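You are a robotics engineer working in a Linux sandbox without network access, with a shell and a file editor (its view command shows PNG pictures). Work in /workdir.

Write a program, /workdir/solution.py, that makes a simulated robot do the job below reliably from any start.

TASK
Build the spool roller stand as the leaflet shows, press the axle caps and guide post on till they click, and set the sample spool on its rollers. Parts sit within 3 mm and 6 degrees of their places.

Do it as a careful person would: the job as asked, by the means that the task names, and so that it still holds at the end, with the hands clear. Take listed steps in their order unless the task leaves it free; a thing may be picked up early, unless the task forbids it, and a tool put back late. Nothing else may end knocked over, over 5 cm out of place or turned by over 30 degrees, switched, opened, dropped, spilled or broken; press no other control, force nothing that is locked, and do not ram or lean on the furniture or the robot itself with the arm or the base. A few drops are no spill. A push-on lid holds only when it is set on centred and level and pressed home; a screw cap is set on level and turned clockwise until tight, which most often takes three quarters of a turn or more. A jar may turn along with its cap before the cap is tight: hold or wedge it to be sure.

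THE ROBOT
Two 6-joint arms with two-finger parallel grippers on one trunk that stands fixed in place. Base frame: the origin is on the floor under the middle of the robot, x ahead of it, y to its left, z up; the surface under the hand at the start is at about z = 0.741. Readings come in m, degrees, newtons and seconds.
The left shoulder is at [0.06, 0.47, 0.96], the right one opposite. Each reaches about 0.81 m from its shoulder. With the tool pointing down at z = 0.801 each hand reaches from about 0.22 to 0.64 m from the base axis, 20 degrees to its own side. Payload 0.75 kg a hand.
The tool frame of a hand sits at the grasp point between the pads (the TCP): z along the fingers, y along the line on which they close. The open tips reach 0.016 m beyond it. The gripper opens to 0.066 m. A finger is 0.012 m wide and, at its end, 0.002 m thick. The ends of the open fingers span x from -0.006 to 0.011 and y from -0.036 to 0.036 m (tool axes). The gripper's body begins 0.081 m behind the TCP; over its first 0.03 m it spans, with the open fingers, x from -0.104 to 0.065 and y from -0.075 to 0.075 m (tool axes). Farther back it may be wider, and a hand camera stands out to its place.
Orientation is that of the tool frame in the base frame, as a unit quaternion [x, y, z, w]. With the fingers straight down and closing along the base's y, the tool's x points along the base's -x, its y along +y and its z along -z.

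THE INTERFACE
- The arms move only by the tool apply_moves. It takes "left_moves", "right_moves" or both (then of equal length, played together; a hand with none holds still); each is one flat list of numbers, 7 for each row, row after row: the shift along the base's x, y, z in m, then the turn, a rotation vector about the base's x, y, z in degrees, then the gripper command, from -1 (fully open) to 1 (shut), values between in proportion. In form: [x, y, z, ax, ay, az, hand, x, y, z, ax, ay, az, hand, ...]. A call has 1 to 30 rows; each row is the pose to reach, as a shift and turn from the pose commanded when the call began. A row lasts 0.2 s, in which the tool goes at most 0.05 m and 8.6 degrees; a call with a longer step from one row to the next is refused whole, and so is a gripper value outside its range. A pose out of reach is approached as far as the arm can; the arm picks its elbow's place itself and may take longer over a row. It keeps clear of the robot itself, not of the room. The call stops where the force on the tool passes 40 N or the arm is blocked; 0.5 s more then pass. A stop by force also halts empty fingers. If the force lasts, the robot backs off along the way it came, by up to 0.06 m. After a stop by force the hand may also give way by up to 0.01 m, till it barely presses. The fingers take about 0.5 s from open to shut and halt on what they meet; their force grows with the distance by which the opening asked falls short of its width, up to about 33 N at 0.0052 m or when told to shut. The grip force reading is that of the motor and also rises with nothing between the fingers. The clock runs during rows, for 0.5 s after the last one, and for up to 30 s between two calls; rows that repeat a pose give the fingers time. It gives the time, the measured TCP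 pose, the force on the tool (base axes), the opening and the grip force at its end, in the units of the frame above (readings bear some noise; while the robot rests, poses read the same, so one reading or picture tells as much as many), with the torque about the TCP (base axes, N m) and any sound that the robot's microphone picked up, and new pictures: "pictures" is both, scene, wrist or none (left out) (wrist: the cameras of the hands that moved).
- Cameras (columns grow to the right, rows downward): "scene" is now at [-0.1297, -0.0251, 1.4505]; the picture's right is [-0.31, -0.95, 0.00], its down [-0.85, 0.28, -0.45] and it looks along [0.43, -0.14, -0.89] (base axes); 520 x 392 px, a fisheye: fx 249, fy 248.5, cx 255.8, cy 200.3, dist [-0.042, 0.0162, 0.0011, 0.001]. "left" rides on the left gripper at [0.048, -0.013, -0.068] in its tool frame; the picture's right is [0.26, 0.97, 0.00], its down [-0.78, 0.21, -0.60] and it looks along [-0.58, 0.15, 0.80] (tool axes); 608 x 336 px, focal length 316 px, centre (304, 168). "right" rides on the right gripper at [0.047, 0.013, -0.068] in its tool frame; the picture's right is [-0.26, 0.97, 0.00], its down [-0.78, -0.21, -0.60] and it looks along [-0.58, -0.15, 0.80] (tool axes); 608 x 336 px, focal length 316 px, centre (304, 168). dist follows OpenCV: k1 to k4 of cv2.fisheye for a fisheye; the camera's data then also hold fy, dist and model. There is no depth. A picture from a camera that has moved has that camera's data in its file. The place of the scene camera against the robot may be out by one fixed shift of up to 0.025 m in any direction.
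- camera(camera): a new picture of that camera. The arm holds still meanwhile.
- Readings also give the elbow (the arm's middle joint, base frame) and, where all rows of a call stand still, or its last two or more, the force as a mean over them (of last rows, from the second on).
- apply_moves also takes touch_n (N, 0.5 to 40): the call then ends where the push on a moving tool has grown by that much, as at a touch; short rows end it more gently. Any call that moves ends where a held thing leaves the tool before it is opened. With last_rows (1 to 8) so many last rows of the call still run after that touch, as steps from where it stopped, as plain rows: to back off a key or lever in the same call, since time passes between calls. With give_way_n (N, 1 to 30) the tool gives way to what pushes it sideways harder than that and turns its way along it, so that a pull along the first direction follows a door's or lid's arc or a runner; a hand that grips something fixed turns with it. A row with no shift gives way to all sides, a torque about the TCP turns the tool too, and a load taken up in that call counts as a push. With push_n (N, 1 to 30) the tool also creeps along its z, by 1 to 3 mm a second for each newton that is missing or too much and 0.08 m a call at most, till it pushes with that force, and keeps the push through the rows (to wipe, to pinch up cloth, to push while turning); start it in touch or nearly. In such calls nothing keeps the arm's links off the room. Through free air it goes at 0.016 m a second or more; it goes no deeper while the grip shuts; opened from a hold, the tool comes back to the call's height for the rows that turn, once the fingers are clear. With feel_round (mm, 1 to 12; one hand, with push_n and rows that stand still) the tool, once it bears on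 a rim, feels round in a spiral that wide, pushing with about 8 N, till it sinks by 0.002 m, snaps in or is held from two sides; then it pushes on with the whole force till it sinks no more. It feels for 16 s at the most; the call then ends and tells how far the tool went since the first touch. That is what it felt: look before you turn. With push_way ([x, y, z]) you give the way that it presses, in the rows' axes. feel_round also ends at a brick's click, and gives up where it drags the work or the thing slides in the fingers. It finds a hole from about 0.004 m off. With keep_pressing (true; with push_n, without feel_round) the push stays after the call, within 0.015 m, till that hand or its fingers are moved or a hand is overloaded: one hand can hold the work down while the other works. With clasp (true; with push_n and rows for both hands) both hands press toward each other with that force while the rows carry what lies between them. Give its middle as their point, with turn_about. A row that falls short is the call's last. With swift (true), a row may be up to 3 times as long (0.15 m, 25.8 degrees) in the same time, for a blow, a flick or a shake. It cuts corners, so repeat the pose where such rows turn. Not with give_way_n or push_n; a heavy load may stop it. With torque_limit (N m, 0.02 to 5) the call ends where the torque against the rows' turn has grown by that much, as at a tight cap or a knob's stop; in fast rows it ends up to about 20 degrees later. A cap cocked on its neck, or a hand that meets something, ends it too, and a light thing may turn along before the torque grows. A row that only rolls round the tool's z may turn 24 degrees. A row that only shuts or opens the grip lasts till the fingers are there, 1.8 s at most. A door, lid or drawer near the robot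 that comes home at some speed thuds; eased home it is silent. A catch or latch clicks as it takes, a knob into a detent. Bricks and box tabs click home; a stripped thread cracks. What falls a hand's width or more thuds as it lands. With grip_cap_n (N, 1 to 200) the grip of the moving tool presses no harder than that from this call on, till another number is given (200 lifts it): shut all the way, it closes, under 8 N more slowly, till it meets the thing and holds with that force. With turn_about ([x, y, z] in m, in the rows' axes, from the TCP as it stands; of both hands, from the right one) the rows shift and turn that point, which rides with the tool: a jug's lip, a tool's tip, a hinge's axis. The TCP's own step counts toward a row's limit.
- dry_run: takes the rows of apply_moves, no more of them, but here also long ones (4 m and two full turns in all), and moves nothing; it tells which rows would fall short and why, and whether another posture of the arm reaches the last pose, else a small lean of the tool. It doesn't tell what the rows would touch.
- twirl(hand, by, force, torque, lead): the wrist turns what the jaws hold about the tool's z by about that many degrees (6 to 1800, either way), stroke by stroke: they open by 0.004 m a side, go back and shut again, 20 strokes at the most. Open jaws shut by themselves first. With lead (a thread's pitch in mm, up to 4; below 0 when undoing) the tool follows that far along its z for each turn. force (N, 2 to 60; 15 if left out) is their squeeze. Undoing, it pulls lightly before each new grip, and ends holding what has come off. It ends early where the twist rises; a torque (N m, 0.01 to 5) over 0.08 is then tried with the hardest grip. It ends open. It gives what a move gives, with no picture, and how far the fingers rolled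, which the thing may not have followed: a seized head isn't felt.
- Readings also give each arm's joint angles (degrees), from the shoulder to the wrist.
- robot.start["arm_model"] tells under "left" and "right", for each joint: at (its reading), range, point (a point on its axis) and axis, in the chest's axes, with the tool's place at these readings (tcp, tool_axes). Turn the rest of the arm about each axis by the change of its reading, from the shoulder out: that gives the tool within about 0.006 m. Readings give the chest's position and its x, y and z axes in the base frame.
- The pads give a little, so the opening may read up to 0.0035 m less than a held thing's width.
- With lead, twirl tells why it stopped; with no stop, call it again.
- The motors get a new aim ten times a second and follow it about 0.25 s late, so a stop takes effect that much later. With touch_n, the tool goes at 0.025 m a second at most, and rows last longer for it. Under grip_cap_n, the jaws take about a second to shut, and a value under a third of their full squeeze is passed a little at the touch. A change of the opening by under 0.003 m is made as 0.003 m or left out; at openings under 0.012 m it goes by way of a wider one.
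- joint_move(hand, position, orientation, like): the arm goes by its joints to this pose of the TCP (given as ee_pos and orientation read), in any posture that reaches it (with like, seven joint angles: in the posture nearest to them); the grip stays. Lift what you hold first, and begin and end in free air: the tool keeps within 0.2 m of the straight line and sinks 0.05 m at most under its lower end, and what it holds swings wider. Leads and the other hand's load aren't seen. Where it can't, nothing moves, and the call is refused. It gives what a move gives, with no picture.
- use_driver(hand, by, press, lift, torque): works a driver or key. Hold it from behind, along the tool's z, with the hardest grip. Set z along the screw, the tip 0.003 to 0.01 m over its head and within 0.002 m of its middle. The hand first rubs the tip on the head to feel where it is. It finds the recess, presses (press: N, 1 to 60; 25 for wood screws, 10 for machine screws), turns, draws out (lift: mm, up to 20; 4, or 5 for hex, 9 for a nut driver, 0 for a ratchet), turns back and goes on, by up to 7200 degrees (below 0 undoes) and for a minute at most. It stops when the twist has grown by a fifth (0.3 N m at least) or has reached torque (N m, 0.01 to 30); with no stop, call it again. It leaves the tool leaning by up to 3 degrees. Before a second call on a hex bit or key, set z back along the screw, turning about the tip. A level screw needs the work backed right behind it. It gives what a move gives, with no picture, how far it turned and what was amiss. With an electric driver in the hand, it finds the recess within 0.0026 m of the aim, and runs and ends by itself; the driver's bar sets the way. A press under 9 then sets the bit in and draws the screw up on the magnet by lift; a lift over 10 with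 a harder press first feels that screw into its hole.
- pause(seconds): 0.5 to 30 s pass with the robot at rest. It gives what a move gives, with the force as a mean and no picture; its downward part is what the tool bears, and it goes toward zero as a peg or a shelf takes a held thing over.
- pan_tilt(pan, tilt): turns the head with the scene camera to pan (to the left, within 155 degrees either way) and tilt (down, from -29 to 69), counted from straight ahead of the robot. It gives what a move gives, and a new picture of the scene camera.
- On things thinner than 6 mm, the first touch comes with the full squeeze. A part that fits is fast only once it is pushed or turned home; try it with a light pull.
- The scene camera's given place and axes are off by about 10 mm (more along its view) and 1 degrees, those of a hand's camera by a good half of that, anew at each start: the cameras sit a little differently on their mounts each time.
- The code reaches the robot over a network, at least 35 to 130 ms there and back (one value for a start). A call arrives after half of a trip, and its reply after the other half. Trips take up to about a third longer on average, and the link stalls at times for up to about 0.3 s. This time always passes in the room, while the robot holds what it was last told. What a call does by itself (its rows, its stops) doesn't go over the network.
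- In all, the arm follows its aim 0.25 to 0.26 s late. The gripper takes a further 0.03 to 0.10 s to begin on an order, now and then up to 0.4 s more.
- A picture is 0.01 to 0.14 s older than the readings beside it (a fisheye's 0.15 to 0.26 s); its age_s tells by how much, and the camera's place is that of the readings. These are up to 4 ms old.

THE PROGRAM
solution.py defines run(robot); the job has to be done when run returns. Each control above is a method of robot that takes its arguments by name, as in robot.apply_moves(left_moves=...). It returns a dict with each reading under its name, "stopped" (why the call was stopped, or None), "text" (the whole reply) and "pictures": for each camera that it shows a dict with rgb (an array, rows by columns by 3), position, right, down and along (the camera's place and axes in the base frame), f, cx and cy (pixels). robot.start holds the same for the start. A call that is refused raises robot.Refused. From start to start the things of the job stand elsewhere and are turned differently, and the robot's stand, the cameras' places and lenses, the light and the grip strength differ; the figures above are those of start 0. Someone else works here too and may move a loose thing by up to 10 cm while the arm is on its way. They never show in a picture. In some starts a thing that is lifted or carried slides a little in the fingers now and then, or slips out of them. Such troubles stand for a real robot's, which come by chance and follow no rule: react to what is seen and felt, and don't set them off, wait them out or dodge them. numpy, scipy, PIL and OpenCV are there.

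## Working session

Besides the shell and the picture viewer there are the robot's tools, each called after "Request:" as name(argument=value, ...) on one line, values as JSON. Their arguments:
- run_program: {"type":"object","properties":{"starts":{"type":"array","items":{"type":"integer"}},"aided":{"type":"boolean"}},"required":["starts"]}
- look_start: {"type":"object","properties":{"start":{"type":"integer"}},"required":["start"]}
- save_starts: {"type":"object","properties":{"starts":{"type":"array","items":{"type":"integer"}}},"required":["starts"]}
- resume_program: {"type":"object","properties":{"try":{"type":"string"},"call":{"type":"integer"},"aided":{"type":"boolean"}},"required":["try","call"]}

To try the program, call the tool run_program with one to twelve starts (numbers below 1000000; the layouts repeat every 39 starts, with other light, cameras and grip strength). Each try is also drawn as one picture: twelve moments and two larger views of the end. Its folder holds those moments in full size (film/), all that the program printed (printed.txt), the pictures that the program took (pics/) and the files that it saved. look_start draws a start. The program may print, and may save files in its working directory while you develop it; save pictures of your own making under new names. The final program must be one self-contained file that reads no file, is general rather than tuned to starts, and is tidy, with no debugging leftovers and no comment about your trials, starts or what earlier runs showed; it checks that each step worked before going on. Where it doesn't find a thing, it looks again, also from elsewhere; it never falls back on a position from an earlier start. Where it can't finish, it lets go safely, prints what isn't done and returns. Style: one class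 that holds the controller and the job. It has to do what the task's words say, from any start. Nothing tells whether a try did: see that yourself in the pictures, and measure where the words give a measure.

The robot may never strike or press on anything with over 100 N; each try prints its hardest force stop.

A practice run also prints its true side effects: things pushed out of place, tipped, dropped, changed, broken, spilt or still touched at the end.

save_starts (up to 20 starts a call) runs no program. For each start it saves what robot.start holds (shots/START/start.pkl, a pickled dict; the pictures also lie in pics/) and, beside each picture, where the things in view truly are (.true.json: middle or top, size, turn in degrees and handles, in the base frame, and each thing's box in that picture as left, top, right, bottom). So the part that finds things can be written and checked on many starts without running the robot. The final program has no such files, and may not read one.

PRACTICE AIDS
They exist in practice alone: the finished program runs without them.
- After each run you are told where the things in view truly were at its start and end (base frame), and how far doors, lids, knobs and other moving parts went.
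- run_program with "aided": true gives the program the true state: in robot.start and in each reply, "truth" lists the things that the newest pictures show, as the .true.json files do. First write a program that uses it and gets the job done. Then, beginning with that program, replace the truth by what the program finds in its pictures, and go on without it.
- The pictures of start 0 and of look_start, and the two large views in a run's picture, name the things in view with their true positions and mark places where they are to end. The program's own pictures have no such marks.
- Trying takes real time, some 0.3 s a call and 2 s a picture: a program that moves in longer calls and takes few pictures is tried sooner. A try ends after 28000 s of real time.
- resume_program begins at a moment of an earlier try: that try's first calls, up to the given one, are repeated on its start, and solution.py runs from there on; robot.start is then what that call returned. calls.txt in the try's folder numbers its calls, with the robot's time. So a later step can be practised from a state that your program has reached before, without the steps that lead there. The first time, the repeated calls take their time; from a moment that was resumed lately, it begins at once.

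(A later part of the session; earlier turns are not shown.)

```bash
cd /workdir && cat src/72_look.py src/74_handle.py src/76_job.py
```

```text
    # ------------------------------------------------------------ what lies where

    def add(self, kind, T=np.eye(4), on=None):
        """Notes a thing, along with what a rack of its kind holds. It counts as lost until it is seen."""
        thing = Record(number=len(self.things), kind=kind, pose=T, on=on, lost=on is None)
        self.things.append(thing)
        for rider, offset in kind.holds:
            self.add(rider, T @ offset, thing)
        return thing

    def family(self, thing):
        return [thing] + [rider for rider in self.things if rider.on is thing]

    def shift(self, thing, T):
        change = nudge(twist(T)) @ inv(thing.pose)
        for member in self.family(thing):
            member.pose = change @ member.pose

    def group(self, thing):
        """The shapes of a thing and of what lies on it, with their poses in its frame."""
        return [(member.kind.shape, inv(thing.pose) @ member.pose) for member in self.family(thing)]

    def bodies(self, *but):
        """Shape and pose of every thing whose place is known, but for these and what lies on them."""
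        return [(thing.kind.shape, thing.pose) for thing in self.things
                if not (thing.on or thing).lost and thing not in but and not (thing.on and thing.on in but)]

    def hand(self, arm):
        return hand_bodies(arm.pose, round(arm.width / MM))

    # ------------------------------------------------------------ looking

    def look(self, arm):
        picture = self.robot.camera(camera=arm.side)['pictures'][arm.side]
        view = make_view(picture['rgb'], arm.pose @ arm.mount, picture['f'], (picture['cx'] - 0.5, picture['cy'] - 0.5))
        view.fingers, view.q, view.hand = finger_shape(round(arm.width / MM, 1)), arm.q, self.hand(self.other(arm))
        view.hidden = grown(render(view, [(view.fingers, arm.pose)]), 3)
        return view

    def match(self, thing, views, guess, spreads, axes=None, reaches=(12, 8, 5, 3, 2)):
        """Fits a thing and what lies on it to views, with everything else in the way."""
        return fit([(view, self.group(thing), self.bodies(thing) + view.hand) for view in views], guess,
                   certainty(spreads, guess, axes), reaches)

    def viewpoints(self, arm, point, distance):
        """Tool poses whose camera sees a point between the fingertips from about so far, and their costs."""
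        eye = frame(arm.mount[:3, 3], FINGERTIPS - arm.mount[:3, 3], Y)
        tools, costs = [], []
        for tilt, scale in product((8, 22, 36, 50, 60), (1, 1.25, 1.6, 2.1, 2.8)):
            eyes = turns(Z, 12)[:, None] @ at(turn=Y * (180 - tilt)) @ pose(-Z * distance * scale) @ turns(Z, 12)
            tools.append(pose(point) @ eyes.reshape(-1, 4, 4) @ inv(eye))
            costs.append(0.5 * strain(arm.side, tools[-1]) + ((tilt - 25) / 40) ** 2 + 2 * (scale - 1))
        return np.vstack(tools), np.concatenate(costs)

    def go_first(self, arm, point, tools, costs, obstacles=()):
        """Travels to the cheapest viewpoint with room around it and a free line of sight; tells whether it did."""
        solid = self.bodies() + self.fence + self.hand(self.other(arm)) + list(obstacles)
        screens = [(shape, inv(T)) for shape, T in solid if not touches(shape, apply(inv(T), [point]), 10 * MM)]
        for T in tools[np.argsort(costs)[:min(400, np.isfinite(costs).sum())]]:
            eye = apply(T, arm.mount[:3, 3])
            if (all(cast(shape, apply(U, eye), apply(U, [point])) > 1 for shape, U in screens)
                    and is_clear(arm.side, T, OPEN, solid, self.table, 25 * MM) and self.route(arm, T)):
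                self.travel(arm, T)
                self.set_fingers(arm, OPEN)
                return True
        return False

    def view_of(self, point, distance, toward=np.zeros(3), obstacles=()):
        """A view of a point by whichever free hand gets the better one, if possible from this direction."""
        options = []
        for arm in [arm for arm in self.arms.values() if not arm.load]:
            tools, costs = self.viewpoints(arm, point, distance)
            costs += 0.1 * norm(inverse(arm.side, tools) - arm.q, axis=1)
            costs -= 6 * unit((tools @ arm.mount)[:, :3, 3] - point) @ unit(toward)
            options.append((arm, tools, costs))
        for arm, tools, costs in sorted(options, key=lambda option: option[2].min()):
            if not self.other(arm).load:
                self.park(self.other(arm))
            if self.go_first(arm, point, tools, costs, obstacles):
                return self.look(arm)
        raise RuntimeError('no camera gets a view of the place')

    def overviews(self):
        """Views from high up: the middle of the table first, then its sides, then all from other angles."""
        for toward, y in product((Z, Z + 0.5 * Y, Z - 0.5 * Y), (0.14, -0.14, 0.42, -0.42)):
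            yield self.view_of(np.array([0.42 - 0.1 * abs(y), y, self.table]), 0.42, toward)

    def sightings(self, thing, view, spreads=ON_TABLE, rests=1):
        """The fits of a thing to the patches of its colour in a view, the most convincing first."""
        guesses = detect(view, thing.kind, self.group(thing), thing.kind.rests[:rests], self.table,
                         self.bodies(thing) + view.hand)
        guesses = [guess for guess in guesses
                   if not any(touches(shape, apply(inv(T), [guess.pose[:3, 3]]), MM) for shape, T in self.fence)]
        fits = []
        for guess in guesses[:9]:
            found = self.match(thing, [view], guess.pose, spreads, reaches=(16, 12, 8, 5, 3, 2))
            found.merit = found.support * found.shown ** 0.25 * guess.overlap ** 0.5
            if found.support > 0.5 and found.shown > 12:
                fits.append(found)
        return sorted(fits, key=lambda found: -found.merit)

    def find(self, thing, views, rests=1):
        """Looks for a thing in views, and takes a sighting for true once a second, closer view bears it out."""
        thing.on, thing.lost, tried = None, True, []
        for view in views:
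            for sighting in self.sightings(thing, view, rests=rests):
                point = sighting.pose[:3, 3]
                if any(norm(point - other) < 15 * MM for other in tried):
                    continue
                tried.append(point)
                closer = self.view_of(point, 0.13 + 1.2 * thing.kind.shape.radius)
                for found in self.sightings(thing, closer, rests=rests):
                    if found.support > 0.6 and norm(found.pose[:3, 3] - point) < 15 * MM:
                        self.shift(thing, found.pose)
                        thing.lost = False
                        return
        raise RuntimeError(f'the {thing.kind.name} is nowhere to be seen')

    def refind(self, thing):
        """Looks for a thing that is not where it was: around that place first, then everywhere."""
        thing.on, thing.lost = None, True
        point = np.r_[thing.pose[:2, 3], self.table]
        nearby = (self.view_of(point, 0.3, toward) for toward in (Z, Z - 0.6 * X))
        self.find(thing, (view for views in (nearby, self.overviews()) for view in views), rests=None)

    def calibrate_camera(self, arm):
        """Finds how the camera sits on the hand from its pictures of the fingers."""
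        sights = []
        for opening in 20, 44, OPEN:
            self.set_fingers(arm, opening)
            view = self.look(arm)
            view.camera, view.hidden = arm.mount, np.zeros_like(view.hidden)
            sights.append((view, [(view.fingers, np.eye(4))], []))
        found = fit(sights, np.eye(4), certainty((5, 5, 5, 0.6, 0.6, 0.6)), (50, 40, 30, 20, 12, 8, 4, 2, 2))
        arm.mount = inv(found.pose) @ arm.mount

    def circle_base(self, arm, distance, height, count):
        """Sees the base from postures as unlike as can be, with the fingertips above a height."""
        self.park(self.other(arm))
        point, seen = self.base.pose[:3, 3], []
        tools, costs = self.viewpoints(arm, point, distance)
        costs[(tools[:, 2, 3] < self.table + height) | (tools[:, 2, 2] > -0.65)] = np.inf
        joints, novelty = inverse(arm.side, tools) * [2, 2, 2, 1, 2, 0.5], np.full(len(tools), 2.0)
        for _ in range(count):
            if self.go_first(arm, point, tools, costs - 2 * novelty):
                novelty = np.minimum(novelty, norm(joints - arm.q * [2, 2, 2, 1, 2, 0.5], axis=1))
                for found in self.sightings(self.base, self.look(arm), ANYHOW)[:1]:
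                    if found.support > 0.8:
                        seen.append(Record(arm=arm, reading=arm.q - arm.offset, base=inv(arm.pose) @ found.pose,
                                           information=found.information))
        return seen

    def calibrate_arms(self, distance, height, count):
        """Finds the joints' offsets and the table's height that make all views of the base agree."""
        for _ in range(3):
            seen = [sight for arm in self.arms.values() for sight in self.circle_base(arm, distance, height, count)]
            if len(seen) >= count:
                offsets, sureness, base, misfit = solve_offsets(list(self.arms.values()), seen)
                if misfit < 2.5 * MM:
                    for arm, offset, sure in zip(self.arms.values(), offsets, sureness):
                        arm.offset, arm.sureness = offset, sure
                    for thing in self.things:
                        thing.pose = pose(Z * (base[2, 3] - self.table)) @ thing.pose
                    self.table = base[2, 3]
                    self.shift(self.base, base)
                    self.read(self.reply)
                    return
            self.find_base()
        raise RuntimeError('the views of the base do not agree')

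    def find_base(self):
        for view in self.overviews():
            for found in self.sightings(self.base, view, ANYHOW):
                if found.support > 0.8 and found.shown > 100:
                    self.shift(self.base, found.pose)
                    self.base.lost = False
                    return
        raise RuntimeError('the base is nowhere to be seen')

    def survey(self):
        """Calibrates cameras and arms, and finds the whole kit."""
        for arm in self.arms.values():
            self.anchor(arm)
            self.park(arm)
            self.calibrate_camera(arm)
        self.base = self.add(BASE)
        self.find_base()
        self.calibrate_arms(0.29, 0.19, 6)
        views = tee(self.overviews(), 5)
        axle_rack, bearing_rack = self.add(AXLE_RACK), self.add(BEARING_RACK)
        self.find(axle_rack, views[0])
        self.find(bearing_rack, views[1])
        behind = frame(Z * self.table + self.base.pose[:3, 3] * [1, 1, 0], Z,
                       np.cross(Z, axle_rack.pose[:3, 3] - bearing_rack.pose[:3, 3]))
        depth = max(apply(inv(behind) @ T, shape.corners)[:, 1].max() for shape, T in self.bodies())
        self.fence = [(LEAFLET, behind @ pose(Y * (depth + 5 * MM)))]
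        for kind, stream in zip((POST, CAP, CAP), views[2:]):
            self.find(self.add(kind), stream)
        for cap in self.things[-2:]:
            if cap.pose[:3, 0] @ behind[:3, 0] < 0:
                cap.pose = cap.pose @ at(turn=Z * 180)
        self.outline = np.vstack([apply(T, shape.corners) for shape, T in self.bodies()])
        for step in STEPS:
            self.parts.append(next(thing for thing in self.things if thing.kind is step.kind and thing not in self.parts))

    # ------------------------------------------------------------ handling

    def recheck(self, thing, views, spreads=(3, 3, 1, 0.5, 0.5, 3), axes=None):
        """Corrects a thing's pose from fresh views; tells whether they show it about there."""
        for reaches in (8, 5, 3, 2), (24, 16, 12, 8, 5, 3, 2):
            found = self.match(thing, views, thing.pose, spreads, axes, reaches)
            if found.support > 0.5 and found.shown > 15:
                self.shift(thing, found.pose)
                return True
        return False

    def pick_station(self, thing, *gone):
        return make_station(thing.kind, thing.pose @ thing.kind.alike, LIFT, self.table,
                            self.bodies(thing, *gone) + self.fence)

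    def table_station(self, thing, T):
        return make_station(thing.kind, T @ thing.kind.alike, LIFT, self.table, self.bodies(thing) + self.fence)

    def seat_station(self, step, stage, base, out, extra=()):
        """A step's seat on a base at this pose, once so many steps are done."""
        built = [(BASE.shape, base)] + [(done.kind.shape, base @ done.seat) for done in STEPS[:stage] if done is not step]
        return make_station(step.kind, base @ step.seat @ step.kind.freedom, base[:3, :3] @ step.way * out, self.table,
                            [*extra, *self.bodies(self.base, *self.parts[:stage + 1]), *self.fence], built)

    def step_station(self, number, base):
        """The seat of a step; for a cap, also the grip with which the other hand backs the axle."""
        step = STEPS[number]
        backing, extra = None, []
        if step.kind is CAP:
            head = self.seat_station(STEPS[number - 2], number, base, 0)
            head.costs += [[2 * (1 + grip.tool[0, 2]) + (grip.tool[0, 0] > 0)] for grip in AXLE.grips]
            backing = choose_grip(head)
            extra = hand_bodies(backing.poses[0] @ backing.grip.tool, 40) if backing else []
        station = self.seat_station(step, number, base, step.depth + RUN_UP, extra)
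        if step.kind is CAP:
            station.costs[HANDS.index(backing.side) if backing else slice(2)] = np.inf
        station.backing = backing
        return station

    def close_on(self, arm, thing, grip):
        """Goes in from just behind a grip and shuts the fingers."""
        tool = thing.pose @ grip.tool
        self.glide(arm, tool @ pose(-Z * 18 * MM), within=1.2 * MM)
        self.glide(arm, tool @ pose(-Z * 2 * MM), stride=9 * MM)
        self.glide(arm, tool, within=0.7 * MM)
        self.set_fingers(arm, 0)
        if not -4 * MM < arm.width - grip.width < 2 * MM:
            self.release(arm, grip)
            raise RuntimeError(f'the fingers missed the {thing.kind.name}')

    def pick(self, thing, target):
        """Lifts a thing with a grip that also serves the target station; returns the plan."""
        for _ in range(4):
            plan = choose_grip(self.pick_station(thing), target)
            if not plan:
                break
            arm = self.arms[plan.side]
            self.shift(thing, plan.poses[0])
            self.park(self.other(arm))
            self.set_fingers(arm, plan.grip.opening)
            self.travel(arm, thing.pose @ plan.grip.tool @ BACK_OFF)
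            views = [self.look(arm)]
            for member in filter(None, (thing.on, thing)):
                if not self.recheck(member, views):
                    self.refind(member)
                    break
            else:
                if norm(gap(plan.poses[0], thing.pose)[:3]) < 8 * MM:
                    self.close_on(arm, thing, plan.grip)
                    arm.load, thing.on = thing, None
                    self.glide(arm, pose(Z * 4 * MM) @ arm.pose, free=False)
                    self.glide(arm, pose(LIFT - Z * 4 * MM) @ arm.pose, free=False)
                    return plan
        raise RuntimeError(f'the {thing.kind.name} cannot be gripped')

    def inspect(self, arm, grip, views):
        """Measures how the load really lies in the fingers."""
        thing = arm.load
        if arm.width < grip.width - 4 * MM:
            raise RuntimeError(f'the {thing.kind.name} slipped out of the fingers')
        if not self.recheck(thing, views, (1.5, 0.7, 1.5, 3, 5, 1.5), arm.pose @ pose(FINGERTIPS)):
            raise RuntimeError(f'the {thing.kind.name} lies askew in the fingers')

    def holding_at(self, arm, T):
        """The tool pose that brings the load to a pose."""
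        return T @ inv(arm.load.pose) @ arm.pose

    def release(self, arm, grip):
        arm.load = None
        self.set_fingers(arm, grip.opening)
        self.glide(arm, arm.pose @ BACK_OFF, stride=16 * MM)

    def move_to_spot(self, thing, T):
        """Sets a thing down elsewhere on the table."""
        plan = self.pick(thing, self.table_station(thing, T))
        arm, goal = self.arms[plan.side], plan.poses[1]
        self.travel(arm, self.holding_at(arm, pose(LIFT) @ goal))
        self.inspect(arm, plan.grip, [self.look(arm)])
        self.glide(arm, self.holding_at(arm, pose(Z * 4 * MM) @ goal), within=1.5 * MM)
        self.glide(arm, self.holding_at(arm, pose(-Z * MM) @ goal), free=False)
        self.release(arm, plan.grip)
        self.shift(thing, goal)
        if not self.recheck(thing, [self.view_of(goal[:3, 3], 0.13 + thing.kind.shape.radius)], ON_TABLE):
            self.refind(thing)

    def line_up(self, arm, grip, step, seat):
        """Hovers the load before its seat and measures base and load, long loads with the other hand's camera too."""
        for _ in range(3):
            self.travel(arm, self.holding_at(arm, self.base.pose @ pose(step.way * (step.depth + RUN_UP)) @ seat))
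            views = [self.look(arm)]
            seen = self.recheck(self.base, views)
            if step.kind in (AXLE, POST, SPOOL):
                goal = self.base.pose @ seat
                room = hand_bodies(self.holding_at(arm, goal), OPEN) + hand_bodies(self.holding_at(arm, goal) @ BACK_OFF, OPEN)
                second = self.view_of((goal[:3, 3] + arm.load.pose[:3, 3]) / 2, 0.24, obstacles=room)
                found = self.match(self.base, [second], self.base.pose, (3, 3, 1, 0.5, 0.5, 3))
                if found.support > 0.6:
                    if not seen:
                        self.shift(self.base, found.pose)
                    second.camera = self.base.pose @ inv(found.pose) @ second.camera
                    views, seen = views + [second], True
            if seen:
                return self.inspect(arm, grip, views)
            self.refind(self.base)
        raise RuntimeError('the base does not show where it should be')

    def press(self, arm, way, backer):
        """Pushes the load along a direction, harder and harder, against the backing hand; tells whether it clicked."""
        pushes = {arm.side: way, **({backer.side: -way} if backer else {})}
        goals = {side: self.arms[side].q for side in pushes}
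        self.heard = ''
        for force in range(3, 31, 3):
            for side, push in pushes.items():
                self.arms[side].push = push * force
            self.drive(goals, free=False)
            if 'click' in self.heard:
                break
        for share in 0.5, 0:
            for side, push in pushes.items():
                self.arms[side].push = push * force * share
            self.drive({side: self.arms[side].q for side in pushes}, free=False)
        return 'click' in self.heard

    def insert(self, arm, grip, step, seat, backer):
        """Brings the load into its seat; where it snags, draws it out, measures anew and tries again."""
        def held(out):
            return self.holding_at(arm, self.base.pose @ pose(step.way * out) @ seat)

        for _ in range(3):
            self.line_up(arm, grip, step, seat)
            focus, way = (self.base.pose @ seat)[:3, 3], self.base.pose[:3, :3] @ step.way
            self.glide(arm, held(step.depth + RUN_UP - 2 * MM), within=MM, focus=focus)
            self.glide(arm, held(step.depth + 2 * MM), stride=3 * MM, within=0.5 * MM, focus=focus)
            for out in np.linspace(step.depth, 0, 3 + int(step.depth / (8 * MM)))[1:]:
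                self.glide(arm, held(out), focus=focus, free=False)
                short = (arm.load.pose[:3, 3] - focus) @ way
                if short > out + 6 * MM:
                    break
            if step.kind in (CAP, POST):
                if short < step.depth - 3 * MM and self.press(arm, -way, backer):
                    return
            elif short < 2.5 * MM:
                return
            self.glide(arm, held(step.depth + RUN_UP), free=False)
        raise RuntimeError(f'the {step.kind.name} does not go in')

    def mount(self, number):
        """Does one step of the leaflet and checks it."""
        step, thing, backer = STEPS[number], self.parts[number], None
        station = self.step_station(number, self.base.pose)
        base = self.base.pose
        plan = self.pick(thing, station)
        arm, seat = self.arms[plan.side], inv(base) @ plan.poses[1]
        if station.backing:
            backer, grip, axle = self.other(arm), station.backing.grip, self.parts[number - 2]
            axle.pose = self.base.pose @ inv(base) @ station.backing.poses[0]
            self.set_fingers(backer, grip.opening)
            self.travel(backer, axle.pose @ grip.tool @ BACK_OFF)
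            self.recheck(self.base, [self.look(backer)])
            self.close_on(backer, axle, grip)
        self.insert(arm, plan.grip, step, seat, backer)
        if backer:
            self.release(backer, grip)
        self.release(arm, plan.grip)
        thing.pose = self.base.pose @ seat
        views = [self.look(arm)]
        self.recheck(self.base, views)
        thing.pose, thing.on = self.base.pose @ seat, self.base
        self.recheck(thing, views, (1, 1, 1, 3, 3, 3))

    # ------------------------------------------------------------ the job

    def best_spot(self, numbers):
        """Where on the table the base lets the hands do these steps most easily, or None."""
        picks = {n: self.pick_station(self.parts[n], self.base, *self.parts[:n]) for n in numbers}
        least = {n: choose_grip(picks[n]) for n in numbers}
        numbers = sorted(filter(least.get, numbers), key=lambda n: STEPS[n].kind not in (AXLE, CAP))
        spots = [self.base.pose, *free_spots(BASE, self.outline, self.bodies(self.base), self.table, 0.02, turns(Z, 24))]
        limit, best, bounds = 6, None, np.zeros(len(spots))
        for (k, T), n in product(enumerate(spots), numbers):
            if bounds[k] < limit:
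                seat = self.seat_station(STEPS[n], n, T, STEPS[n].depth + RUN_UP)
                bounds[k] = max(bounds[k], grip_costs(picks[n], seat).min() - least[n].cost)
        for k in np.argsort(bounds):
            worst = bounds[k]
            for n in numbers:
                if worst < limit:
                    plan = choose_grip(self.step_station(n, spots[k]), picks[n], limit=limit + least[n].cost)
                    worst = max(worst, plan.cost - least[n].cost) if plan else np.inf
            if worst < limit:
                limit, best = worst - 0.1, spots[k]
        return best

    def bring_within_reach(self, thing, target):
        """If no one grip serves both a thing's place and the target, sets it down where a second grip can."""
        source = self.pick_station(thing)
        direct = choose_grip(source, target)
        limit, best = direct.cost - 3 if direct else np.inf, None
        if limit < 0:
            return
        spots = free_spots(thing.kind, self.outline, self.bodies(thing), self.table, 0.03, turns(Z, 12))
        stops = [self.table_station(thing, T) for T in spots]
        for stop in sorted(stops, key=lambda stop: grip_costs(source, stop).min() + grip_costs(stop, target).min()):
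            first = choose_grip(source, stop, limit=limit - grip_costs(stop, target).min())
            second = first and choose_grip(stop, target, limit=limit - first.cost)
            if second:
                limit, best = first.cost + second.cost - 0.2, stop
        if best:
            self.move_to_spot(thing, best.poses[0])

    def stage_base(self):
        spot = self.best_spot(range(self.done, len(STEPS)))
        self.bring_within_reach(self.base, self.table_station(self.base, spot))
        self.move_to_spot(self.base, spot)

    def build(self):
        self.survey()
        self.stage_base()
        self.calibrate_arms(0.2, 0.08, 4)
        for self.done in range(len(STEPS)):
            self.mount(self.done)
        for arm in self.arms.values():
            self.park(arm)


def run(robot):
    Builder(robot).build()
```

```bash
cd /workdir && cat tools/hook.py tools/drv.py tools/replay.py tools/fake.py tools/fits.py tools/pics.py build.sh; ls runs | tail -8
```

```text
# ======== DEV HOOK
import pickle, time, traceback, sys
np.set_printoptions(precision=2, suppress=True, linewidth=200)
U6 = np.repeat([MM, DEG], 3)
TN = {'roller stand base': BASE, 'bearing rack': BEARING_RACK, 'axle rack': AXLE_RACK, 'filament guide post': POST, 'black axle cap': CAP,
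      'blue bearing': BEARING, 'flanged roller': ROLLER, 'steel axle': AXLE, 'small sample spool': SPOOL}
EV = []; CALLS = []; FITS = []; DRV = []; LAST = Record(truth=None, t=0)
def ev(*a): EV.append(f'{len(CALLS):4d} {LAST.t:6.1f} ' + ' '.join(str(x) for x in a))
class Tap:
    def __init__(s, r): s.r = r; s.start = r.start; s.Refused = r.Refused
    def __getattr__(s, n):
        def f(**k):
            try: r = getattr(s.r, n)(**k)
            except s.Refused as e: CALLS.append((n, None, str(e))); ev('REFUSED', e); raise
            CALLS.append((n, None, r)); LAST.t = r.get('time', LAST.t)
            if n == 'camera': tr = r.get('truth'); LAST.truth = tr['things'] if isinstance(tr, dict) else tr
            for l in r['text'].split('\n'):
                if any(w in l.lower() for w in ('sound', 'click', 'thud', 'reach', 'stop', 'heard', 'clear')): ev('TEXT', l[:200])
            return r
        return f
def terr(kind, T):
    c = [t for t in LAST.truth or [] if TN.get(t['name']) is kind]
    if not c: return ''
    t = min(c, key=lambda t: norm(np.array(t['centre']) - T[:3, 3])); p = np.array(t['centre'])
    if kind in (BASE, BEARING_RACK, AXLE_RACK): p[2] = t['foot_top_z'][0]
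    return f"err{((T[:3,3]-p)*1000).round(1)} yaw {np.arctan2(T[1,0],T[0,0])/DEG:.0f}/{t['yaw']} tilt {t['tilt']}"
def instrument():
    m0, d0, l0 = Builder.match, Builder.drive, Builder.look
    def look(s, arm):
        v = l0(s, arm); v.call = len(CALLS) - 1; v.side = arm.side; v.tool = arm.pose; v.width = arm.width; return v
    def match(s, thing, views, guess, *a, **k):
        f = m0(s, thing, views, guess, *a, **k); who = sys._getframe(1).f_code.co_name
        FITS.append(dict(n=thing.number, views=[(v.call, v.side, v.camera, v.tool, v.width) for v in views], guess=guess, pose=f.pose, a=a, k=k, table=s.table, hands={h: (x.pose, x.width) for h, x in s.arms.items()},
                         things=[(t.kind.name, t.pose, t.on.number if t.on else None, t.lost) for t in s.things]))
        ev('fit' if who != 'sightings' else 'sfit', len(FITS) - 1, who, thing.kind.name, f'{f.support:.2f}/{f.shown:.0f}', 'd', (gap(guess, f.pose) / U6).round(1), terr(thing.kind, f.pose)); return f
    def drive(s, goals, free=True):
        q0 = {h: s.arms[h].q for h in goals}; d0(s, goals, free)
        for h, q in goals.items():
            a = s.arms[h]; DRV.append((len(CALLS), h, free, q0[h], q, a.q, a.play.copy(), a.push.copy(), a.aim + a.offset, sys._getframe(2).f_code.co_name, s.reply[h + '_contact_force'], a.width))
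    Builder.match, Builder.drive, Builder.look = match, drive, look
    def wrap(n):
        f0 = getattr(Builder, n)
        def f(s, *a, **k):
            ev('>', n, *[x.kind.name if hasattr(x, 'kind') else x.side if hasattr(x, 'side') else x for x in a if isinstance(x, (Record, int, float)) and not hasattr(x, 'tool')]); r = f0(s, *a, **k)
            if n == 'close_on': ev('width', round(a[0].width*1000,1), 'grasp err', (twist(inv(a[1].pose @ a[2].tool) @ a[0].pose) / U6).round(1))
            if n == 'calibrate_arms': ev('cal', s.table, *[x.offset / DEG for x in s.arms.values()], terr(BASE, s.base.pose))
            return r
        setattr(Builder, n, f)
    for n in WRAP:
        if hasattr(Builder, n): wrap(n)
WRAP = 'find refind calibrate_arms pick close_on release mount move_to_spot press line_up verify recover stage_base'.split()
def dump():
    open('ev.txt', 'w').write('\n'.join(EV) + '\n')
    pickle.dump(dict(calls=CALLS, fits=FITS, drv=DRV, start=LAST.start), open('log.pkl', 'wb'))
_print = print
def print(*a): ev('PRINT', *a); _print(*a)
_run = run
def run(robot):
    instrument(); LAST.start = robot.start; t0 = time.time()
    try: _run(Tap(robot))
    except Exception as e: print('EXC', repr(e), [f'{x.name}:{x.lineno}' for x in traceback.extract_tb(e.__traceback__) if x.name != 'f'][2:])
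    finally: print(len(CALLS), 'calls', sum(c[0] == 'camera' for c in CALLS), 'pics', LAST.t, 's; real', round(time.time() - t0)); dump()
exec(open('/workdir/tools/replay.py').read()); L=load(sys.argv[1])
for n,h,free,q0,q,q1,play,push,aim,who,F,w in L['drv']:
    if int(sys.argv[2])<=n<=int(sys.argv[3]):
        tip=lambda q:forward(h,q)@pose(FINGERTIPS); f=lambda v,d=1:' '.join(f'{x:.{d}f}' for x in v)
        print(n,h[0],'' if free else 'C','mv',f(gap(tip(q0),tip(q))[:3]/MM,0),'| err',f((gap(tip(q),tip(q1))/U)[:6 if 'o' in sys.argv[4:] else 3]),*(['| dq',f((q-q0)[:5]/DEG),'| eq',f((q1-q)[:5]/DEG*100,0)] if 'j' in sys.argv[4:] else []),*(['| push',f(push,0),'F',f(F,0),f'w {w*1000:.1f}'] if 'f' in sys.argv[4:] else []))
exec(open('/workdir/tools/dev.py').read())
def load(tag):
    d=sorted(glob.glob(f'/workdir/runs/{tag}*'))[-1]; return pickle.load(open(d+'/log.pkl','rb'))
class End(BaseException): pass
class Replay:
    class Refused(Exception): pass
    def __init__(s,L,stop=10**9): s.start=L['start']; s.c=L['calls']; s.i=0; s.stop=min(stop,len(s.c))
    def __getattr__(s,n):
        def f(**k):
            if s.i>=s.stop: raise End()
            m,_,r=s.c[s.i]
            if m!=n: print('diverged',s.i,m,n); raise End()
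            s.i+=1; return r
        return f
KN={k.name:k for k in (BASE,BEARING,ROLLER,AXLE,CAP,POST,SPOOL,BEARING_RACK,AXLE_RACK)}
def restore(L,i):
    """builder, thing and views of logged fit i"""
    F=L['fits'][i]; b=Builder(Replay(L)); b.table=F['table']
    b.things=[Record(number=n,kind=KN[t[0]],pose=t[1],on=t[2],lost=t[3]) for n,t in enumerate(F['things'])]
    for t in b.things: t.on=None if t.on is None else b.things[t.on]
    b.base=b.things[0]; V=[]
    for call,side,cam,tool,w in F['views']:
        for h,(P,ww) in F['hands'].items(): b.arms[h].pose,b.arms[h].width=P,ww
        a=b.arms[side]; a.pose,a.width,a.mount=tool,w,inv(tool)@cam; b.robot.i=call; V.append(b.look(a))
    return b,b.things[F['n']],V,F
def show(b,t,v,T,sc=1.5,size=None):
    im=cv2.resize((np.clip(v.rgb[...,::-1]*.85,0,1)**.75*255).astype(np.uint8),None,fx=sc,fy=sc,interpolation=cv2.INTER_CUBIC); g=placed(b.group(t),T); P=[]
    for k,(shape,W) in enumerate(g):
        e=visible_edges(v,shape,W,g[:k]+g[k+1:]+b.bodies(t)+v.hand)
        if not len(e.points): continue
        uv=project(v,apply(W,e.points))[0]; f,w=find_edges(v,e,W,2); ok=(w>0)&(norm(f-uv,axis=1)<1); P+=list(uv)
        for q,o,a in zip(uv,e.outer,ok): cv2.circle(im,tuple(np.round(((q+.5)*sc-.5)*8).astype(int)),6,((0,255,0) if a else (0,0,255)) if o else (255,255,0),-1,cv2.LINE_AA,3)
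    if size: im=cv2.getRectSubPix(im,size,tuple(np.round(((np.max(P,0)+np.min(P,0))/2 if P else v.centre)*sc)+.5))
    return np.ascontiguousarray(im[::-1,::-1])
# kinematic stand-in for logic tests: fake.py start...
import os; os.environ['OPENBLAS_NUM_THREADS']=os.environ['OMP_NUM_THREADS']='1'
import glob,sys
_main=__name__; __name__='x'; exec(open('/workdir/tools/feas.py').read()); cv2.setNumThreads(1)
exec(compile(open('/workdir/tools/hook.py').read(),'/workdir/tools/hook.py','exec'))
RGB=np.array([dict(nothing=(200,200,200),yellow=(200,160,20),orange=(220,80,20),purple=(100,40,150),green=(90,160,20),blue=(30,80,170),black=(30,30,30),grey=(120,120,125),steel=(160,160,165),unseen=(30,30,30))[c] for c in PALETTE],np.uint8)
class Fake:
    class Refused(Exception): pass
    def __init__(s,n):
        s.th,s.z=layout(n); st=pickle.load(open(f'/workdir/shots/{n}/start.pkl','rb')); s.t=0; s.held={}; s.w={h:.066 for h in HANDS}; s.text=''
        s.q={h:read_joints(h,st) for h in HANDS}; s.cmd={h:forward(h,s.q[h]) for h in HANDS}; s.start=st
        s.M={h:inv(forward(h,s.q[h]))@campose(st['pictures'][h]) for h in HANDS}; s.base=[t for t in s.th if t.kind is BASE][0]
    def reply(s):
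        r=dict(time=s.t,stopped=None,text=s.text); s.text=''
        for h in HANDS:
            T=forward(h,s.q[h]); r.update({h+'_joint angles':np.insert(s.q[h]*JOINT_SIGNS[h]/DEG,2,0).tolist(),h+'_ee_pos':T[:3,3],h+'_orientation':Rotation.from_matrix(T[:3,:3]).as_quat(),h+'_grip_width':s.w[h],h+'_contact_force':[0,0,0]})
        return r
    def joint_move(s,hand,position,orientation,like): s.cmd[hand]=pose(position,Rotation.from_quat(orientation).as_rotvec()); return s.reply()
    def pause(s,seconds): return s.reply()
    def apply_moves(s,**k):
        f=sys._getframe()
        while not isinstance(f.f_locals.get('self'),Builder): f=f.f_back
        b=f.f_locals['self']
        for h in HANDS:
            if h+'_moves' not in k: continue
            R=np.reshape(k[h+'_moves'],(-1,7)); P=[s.cmd[h]]+[moved(s.cmd[h],r[:6]*[1,1,1,DEG,DEG,DEG]) for r in R]; G=np.array([gap(a,c) for a,c in zip(P,P[1:])])
            if len(R)>30 or norm(G[:,:3],axis=1).max()>.05 or norm(G[:,3:],axis=1).max()>8.6*DEG: raise s.Refused('long')
            s.cmd[h]=P[-1]; s.t+=len(R)*.2+.5; a=inverse(h,P[-1]); q=s.q[h]
            if norm(b.arms[h].push)>10: s.text='a click'
            if norm(b.arms[h].push)==0:
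                for _ in range(4):
                    e=a+sag(h,q)-jacobian(h,q,forward(h,q)[:3,3])[2]*(s.held[h][0].kind.weight if h in s.held else 0)/STIFFNESS; q=np.clip(s.q[h],e-FRICTION,e+FRICTION)
            s.q[h]=q; T=forward(h,q); w=.033*(1-R[-1,6])
            if h in s.held:
                t,L=s.held[h]; D=T@L@inv(t.pose)
                for x in s.th:
                    if x is t or x.on is t: x.pose=D@x.pose
                if w>s.w[h]:
                    del s.held[h]; s.w[h]=w; p=(inv(s.base.pose)@t.pose)[:3,3]; t.on=s.base if t is not s.base and abs(p[0])<.06 and abs(p[1])<.08 and p[2]>.018 else None
            elif w<.001:
                tip=apply(T,FINGERTIPS-Z*.001); t=min(s.th,key=lambda t:distance(t.kind.shape,apply(inv(t.pose),tip[None]))[0]+(1 if t.kind.holds else 0))
                s.w[h]=min(t.kind.grips,key=lambda g:min(norm(gap(t.pose@S@g.tool,T)*[30,30,30,1,1,1]) for S in t.kind.alike)).width-.001; s.held[h]=t,inv(T)@t.pose; t.on=None
            else: s.w[h]=w
        return s.reply()
    def camera(s,camera):
        h=camera; C=forward(h,s.q[h])@s.M[h]; v=Record(camera=C,focal=632,centre=np.array([607.5,335.5]),hidden=np.zeros((672,1216)))
        o=HANDS[h=='left']; B=[(t.kind.shape,t.pose) for t in sorted(s.th,key=lambda t:-norm(t.pose[:3,3]-C[:3,3])-(t.kind in (BASE,BEARING_RACK,AXLE_RACK)))]
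        im=render(v,B+hand_bodies(forward(o,s.q[o]),round(s.w[o]*1000))+[(finger_shape(round(s.w[h]*1000,1)),forward(h,s.q[h]))])
        N={id(k):n for n,k in TN.items()}
        return dict(text='',truth=[dict(name=N[id(t.kind)],centre=t.pose[:3,3].copy(),foot_top_z=[t.pose[2,3]],yaw=round(np.arctan2(t.pose[1,0],t.pose[0,0])/DEG),tilt=0) for t in s.th],
                    pictures={h:dict(rgb=cv2.resize(RGB[im],(608,336),interpolation=cv2.INTER_AREA),f=316,cx=304,cy=168)})
if _main=='__main__':
    n=int(sys.argv[1]); d=f'/workdir/runs/fake{n}_'; os.makedirs(d,exist_ok=True); os.chdir(d); F=Fake(n); run(F)
    _print(n,'worst seat miss mm',[round(min(norm((inv(F.base.pose)@t.pose)[:3,3]-st.seat[:3,3]) for t in F.th if t.kind is st.kind)*1000) for st in STEPS])
# usage: fits.py RUN cols scale WxH|- fit...
exec(open('/workdir/tools/replay.py').read()); L=load(sys.argv[1]); ims=[]
for i in sys.argv[5:]:
    if ':' in i: L=load(i.split(':')[0]); i=i.split(':')[1]
    b,t,V,F=restore(L,int(i))
    for v in V: ims.append(show(b,t,v,F['pose'],float(sys.argv[3]),None if sys.argv[4]=='-' else tuple(map(int,sys.argv[4].split('x'))))); cv2.putText(ims[-1],i,(3,14),0,.5,(0,0,255),1)
mont(ims,int(sys.argv[2]))
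# usage: pics.py RUN cols scale idx... (picture order index; a-b ranges)
exec(open('/workdir/tools/dev.py').read())
d=sorted(glob.glob(f'/workdir/runs/{sys.argv[1]}*'))[-1]; L=pickle.load(open(d+'/log.pkl','rb'))
P=[(i,c[2]) for i,c in enumerate(L['calls']) if c[0]=='camera']; ims=[]
for a in sys.argv[4:]:
    lo,hi=(a.split('-')*2)[:2]
    for i,r in P:
        if int(lo)<=i<=int(hi):
            (n,p),=r['pictures'].items(); im=p['rgb'][...,::-1]; im=cv2.resize(im if n=='scene' else im[::-1,::-1],None,fx=float(sys.argv[3]),fy=float(sys.argv[3]),interpolation=cv2.INTER_AREA)
            cv2.putText(im,f'{i}{n[0]}',(3,14),0,.5,(0,0,255),1); ims.append(im)
mont(ims,int(sys.argv[2]))
#!/bin/sh
cd /workdir; if [ "$1" = final ]; then cat src/[0-9]*.py > solution.py; else cat src/[0-9]*.py $1 tools/hook.py > solution.py; fi; python3 -c "import solution"; rm -rf __pycache__
018_start24
018_start3
018_start4
019_start0
020_start12
021_start12
022_start12
fake12_
```

```bash
cd /workdir && cat tools/dev.py | head -30; cat tools/feas.py; cat > tools/sagfit.py <<'EOF'
exec(open('/workdir/tools/replay.py').read())
for tag in sys.argv[1:]:
  L=load(tag)
  for side in HANDS:
    D=[d for d in L['drv'] if d[1]==side and d[2]]
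    if len(D)<10: continue
    rows=[];Y_=[];W=[]
    for n,h,free,q0,q,q1,play,push,aim,who,F,w in D:
        fr=chain(h,q1); limbs=[unit(fr[2,:3,3]-fr[1,:3,3]),fr[2,:3,2],fr[6,:3,2]]
        rows.append(np.cross(limbs,-Z)@jacobian(h,q1,0)[3:]); Y_.append((q1-aim)/DEG); W.append(np.sign(q1-q0)*(abs(q1-q0)>0.3*DEG))
    rows,Y_,W=map(np.array,(rows,Y_,W))
    for j,use in ((0,[]),(1,[0,1,2]),(2,[1,2]),(3,[2]),(4,[2]),(5,[])):
        m=W[:,j]!=0; A=np.c_[rows[m][:,use,j],np.ones(m.sum()),-W[m,j]]; c=np.linalg.lstsq(A,Y_[m,j],rcond=None)[0]
        print(tag,side,'J',j+1,m.sum(),'deg per lever',c[:-2].round(2),'bias',c[-2].round(2),'fric',c[-1].round(2),'rms',(A@c-Y_[m,j]).std().round(2))
EOF
python3 tools/sagfit.py 022 021
```

```text
import glob,pickle,json,sys,time
import os; os.environ['OPENBLAS_NUM_THREADS']='1'
_src=''.join(open(f).read() for f in sorted(glob.glob('/workdir/src/[0-9]*.py'))); open('/tmp/all.py','w').write(_src); exec(compile(_src,'/tmp/all.py','exec'))
if os.path.exists('/workdir/v/a.png'): os.remove('/workdir/v/a.png')
np.set_printoptions(precision=2,suppress=True,linewidth=200)
U=np.repeat([MM,DEG],3)
def campose(p):
    T=np.eye(4); T[:3,:3]=Rotation.from_matrix(np.array([p['right'],p['down'],p['along']]).T).as_matrix(); T[:3,3]=p['position']; return T
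def pview(p,cam=None): return make_view(p['rgb'],campose(p) if cam is None else cam,p['f'],(p['cx']-.5,p['cy']-.5))
def draw(view,items,sc=2,size=None,rot=True):
    im=cv2.resize((np.clip(view.rgb[...,::-1]*.85,0,1)**.75*255).astype(np.uint8),None,fx=sc,fy=sc,interpolation=cv2.INTER_CUBIC); c=None
    for shape,T in items:
        e=visible_edges(view,shape,T,[b for b in items if b[1] is not T]); uv=project(view,apply(T,e.points))[0]
        if c is None and len(uv): c=(uv.max(0)+uv.min(0))/2
        for q,o,p in zip(uv,e.outer,e.paint): cv2.circle(im,tuple(np.round(((q+.5)*sc-.5)*8).astype(int)),6,(0,255,255) if p=='unseen' else (0,255,0) if o else (255,255,0),-1,cv2.LINE_AA,3)
    if size:
        if c is None: c=view.centre
        im=cv2.getRectSubPix(im,(size[0],size[1]),tuple(np.round(c*sc)+.5))
    return np.ascontiguousarray(im[::-1,::-1]) if rot else im
def mont(ims,cols,f='/workdir/v/a.png'):
    H=max(i.shape[0] for i in ims);W=max(i.shape[1] for i in ims)
    ims=[cv2.copyMakeBorder(i,0,H-i.shape[0],0,W-i.shape[1],0) for i in ims]
    while len(ims)%cols: ims.append(ims[0]*0)
    cv2.imwrite(f,np.vstack([np.hstack(ims[i:i+cols]) for i in range(0,len(ims),cols)]))
def point_shift(S,S2,P):
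    """displacement of edge points P of S when its corners move to those of S2"""
    A=[];B=[];o=0
    for V in S.solids:
        n=len(V)//2; r=np.arange(n); a=(r+1)%n; A+=[r+o,r+o,r+n+o]; B+=[r+n+o,a+o,a+n+o]; o+=2*n
    A=np.concatenate(A);B=np.concatenate(B); a=S.corners[A]; d=S.corners[B]-a
exec(open('/workdir/tools/dev.py').read())
sys.path.insert(0,'/workdir/tools'); from lay import things as truth
def layout(s):
    tr=truth(s); rng=np.random.default_rng(s); out=[]; z=[t for t in tr if t['name']=='roller stand base'][0]['foot_top_z'][0]
    for t in tr:
        k={'roller stand base':BASE,'bearing rack':BEARING_RACK,'axle rack':AXLE_RACK,'filament guide post':POST,'black axle cap':CAP}.get(t['name'])
        if k is None: continue
        T=pose([*t['centre'][:2],z],Z*(t['yaw']+180*(k is CAP))*DEG)@k.rests[0]
        out.append(Record(name=len(out),kind=k,pose=T,on=None)); p=out[-1]
        for kk,L in k.holds: out.append(Record(name=len(out),kind=kk,pose=T@L,on=p))
    br,ar=[[t for t in out if t.kind is k][0] for k in (BEARING_RACK,AXLE_RACK)]
    u=ar.pose[:3,3]-br.pose[:3,3]
    while sum(t.kind is CAP for t in out)<2:
        p=apply(br.pose,[rng.uniform(-.13,.13),rng.uniform(-.22,-.15),0]); T=pose(p,Z*(np.arctan2(u[1],u[0])+rng.uniform(-.6,.6)))@CAP.rests[0]
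        if not any(collide(CAP.shape,T,t.kind.shape,t.pose,.03) for t in out): out.append(Record(name=len(out),kind=CAP,pose=T,on=None))
    return out,z
if __name__=='__main__':
  for s in range(39):
    th,z=layout(s); t0=time.time(); o=f'{s:2d}'; left=list(th)
    for k in (BASE,BEARING,ROLLER,AXLE,CAP,POST,SPOOL):
        o+=' |'
        for t in [t for t in th if t.kind is k]:
            left.remove(t); p=choose_grip(HANDS,k,[make_station(t.pose,k.alike,LIFT[:3,3],[(x.kind.shape,x.pose) for x in left])],z)
            o+=' ----' if p is None else f' {p.side[0]}{p.cost:.1f}'
    print(o,f'{time.time()-t0:.1f}s')
022 left J 1 56 deg per lever [] bias 0.03 fric 0.26 rms 0.11
022 left J 2 75 deg per lever [ 1.21  0.54 -0.14] bias -0.23 fric 0.74 rms 0.17
022 left J 3 62 deg per lever [0.36 0.31] bias 0.28 fric 0.42 rms 0.25
022 left J 4 59 deg per lever [0.46] bias -0.0 fric 0.06 rms 0.16
022 left J 5 81 deg per lever [0.1] bias 0.01 fric 0.08 rms 0.2
022 left J 6 72 deg per lever [] bias 0.04 fric 0.21 rms 0.22
022 right J 1 43 deg per lever [] bias 0.02 fric 0.3 rms 0.1
022 right J 2 52 deg per lever [ 1.29  0.35 -0.04] bias 0.09 fric 0.69 rms 0.17
022 right J 3 50 deg per lever [1.05 0.17] bias -0.53 fric 0.36 rms 0.23
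022 right J 4 43 deg per lever [0.61] bias 0.01 fric 0.05 rms 0.17
022 right J 5 53 deg per lever [0.01] bias 0.05 fric 0.11 rms 0.18
022 right J 6 47 deg per lever [] bias -0.07 fric 0.27 rms 0.23
021 left J 1 21 deg per lever [] bias -0.0 fric 0.28 rms 0.11
021 left J 2 21 deg per lever [ 0.92 -2.14  0.07] bias 2.64 fric 0.51 rms 0.12
021 left J 3 21 deg per lever [0.37 0.14] bias 0.18 fric 0.41 rms 0.17
021 left J 4 20 deg per lever [0.46] bias -0.01 fric 0.06 rms 0.15
021 left J 5 21 deg per lever [0.23] bias 0.04 fric 0.08 rms 0.23
021 left J 6 21 deg per lever [] bias 0.07 fric 0.27 rms 0.19
021 right J 1 20 deg per lever [] bias -0.04 fric 0.31 rms 0.1
021 right J 2 20 deg per lever [ 0.81 -0.55  0.12] bias 1.05 fric 0.55 rms 0.12
021 right J 3 20 deg per lever [1.23 0.17] bias -0.59 fric 0.41 rms 0.12
021 right J 4 19 deg per lever [-0.09] bias 0.07 fric 0.18 rms 0.09
021 right J 5 20 deg per lever [0.69] bias 0.0 fric 0.02 rms 0.15
021 right J 6 20 deg per lever [] bias -0.11 fric 0.26 rms 0.18
```

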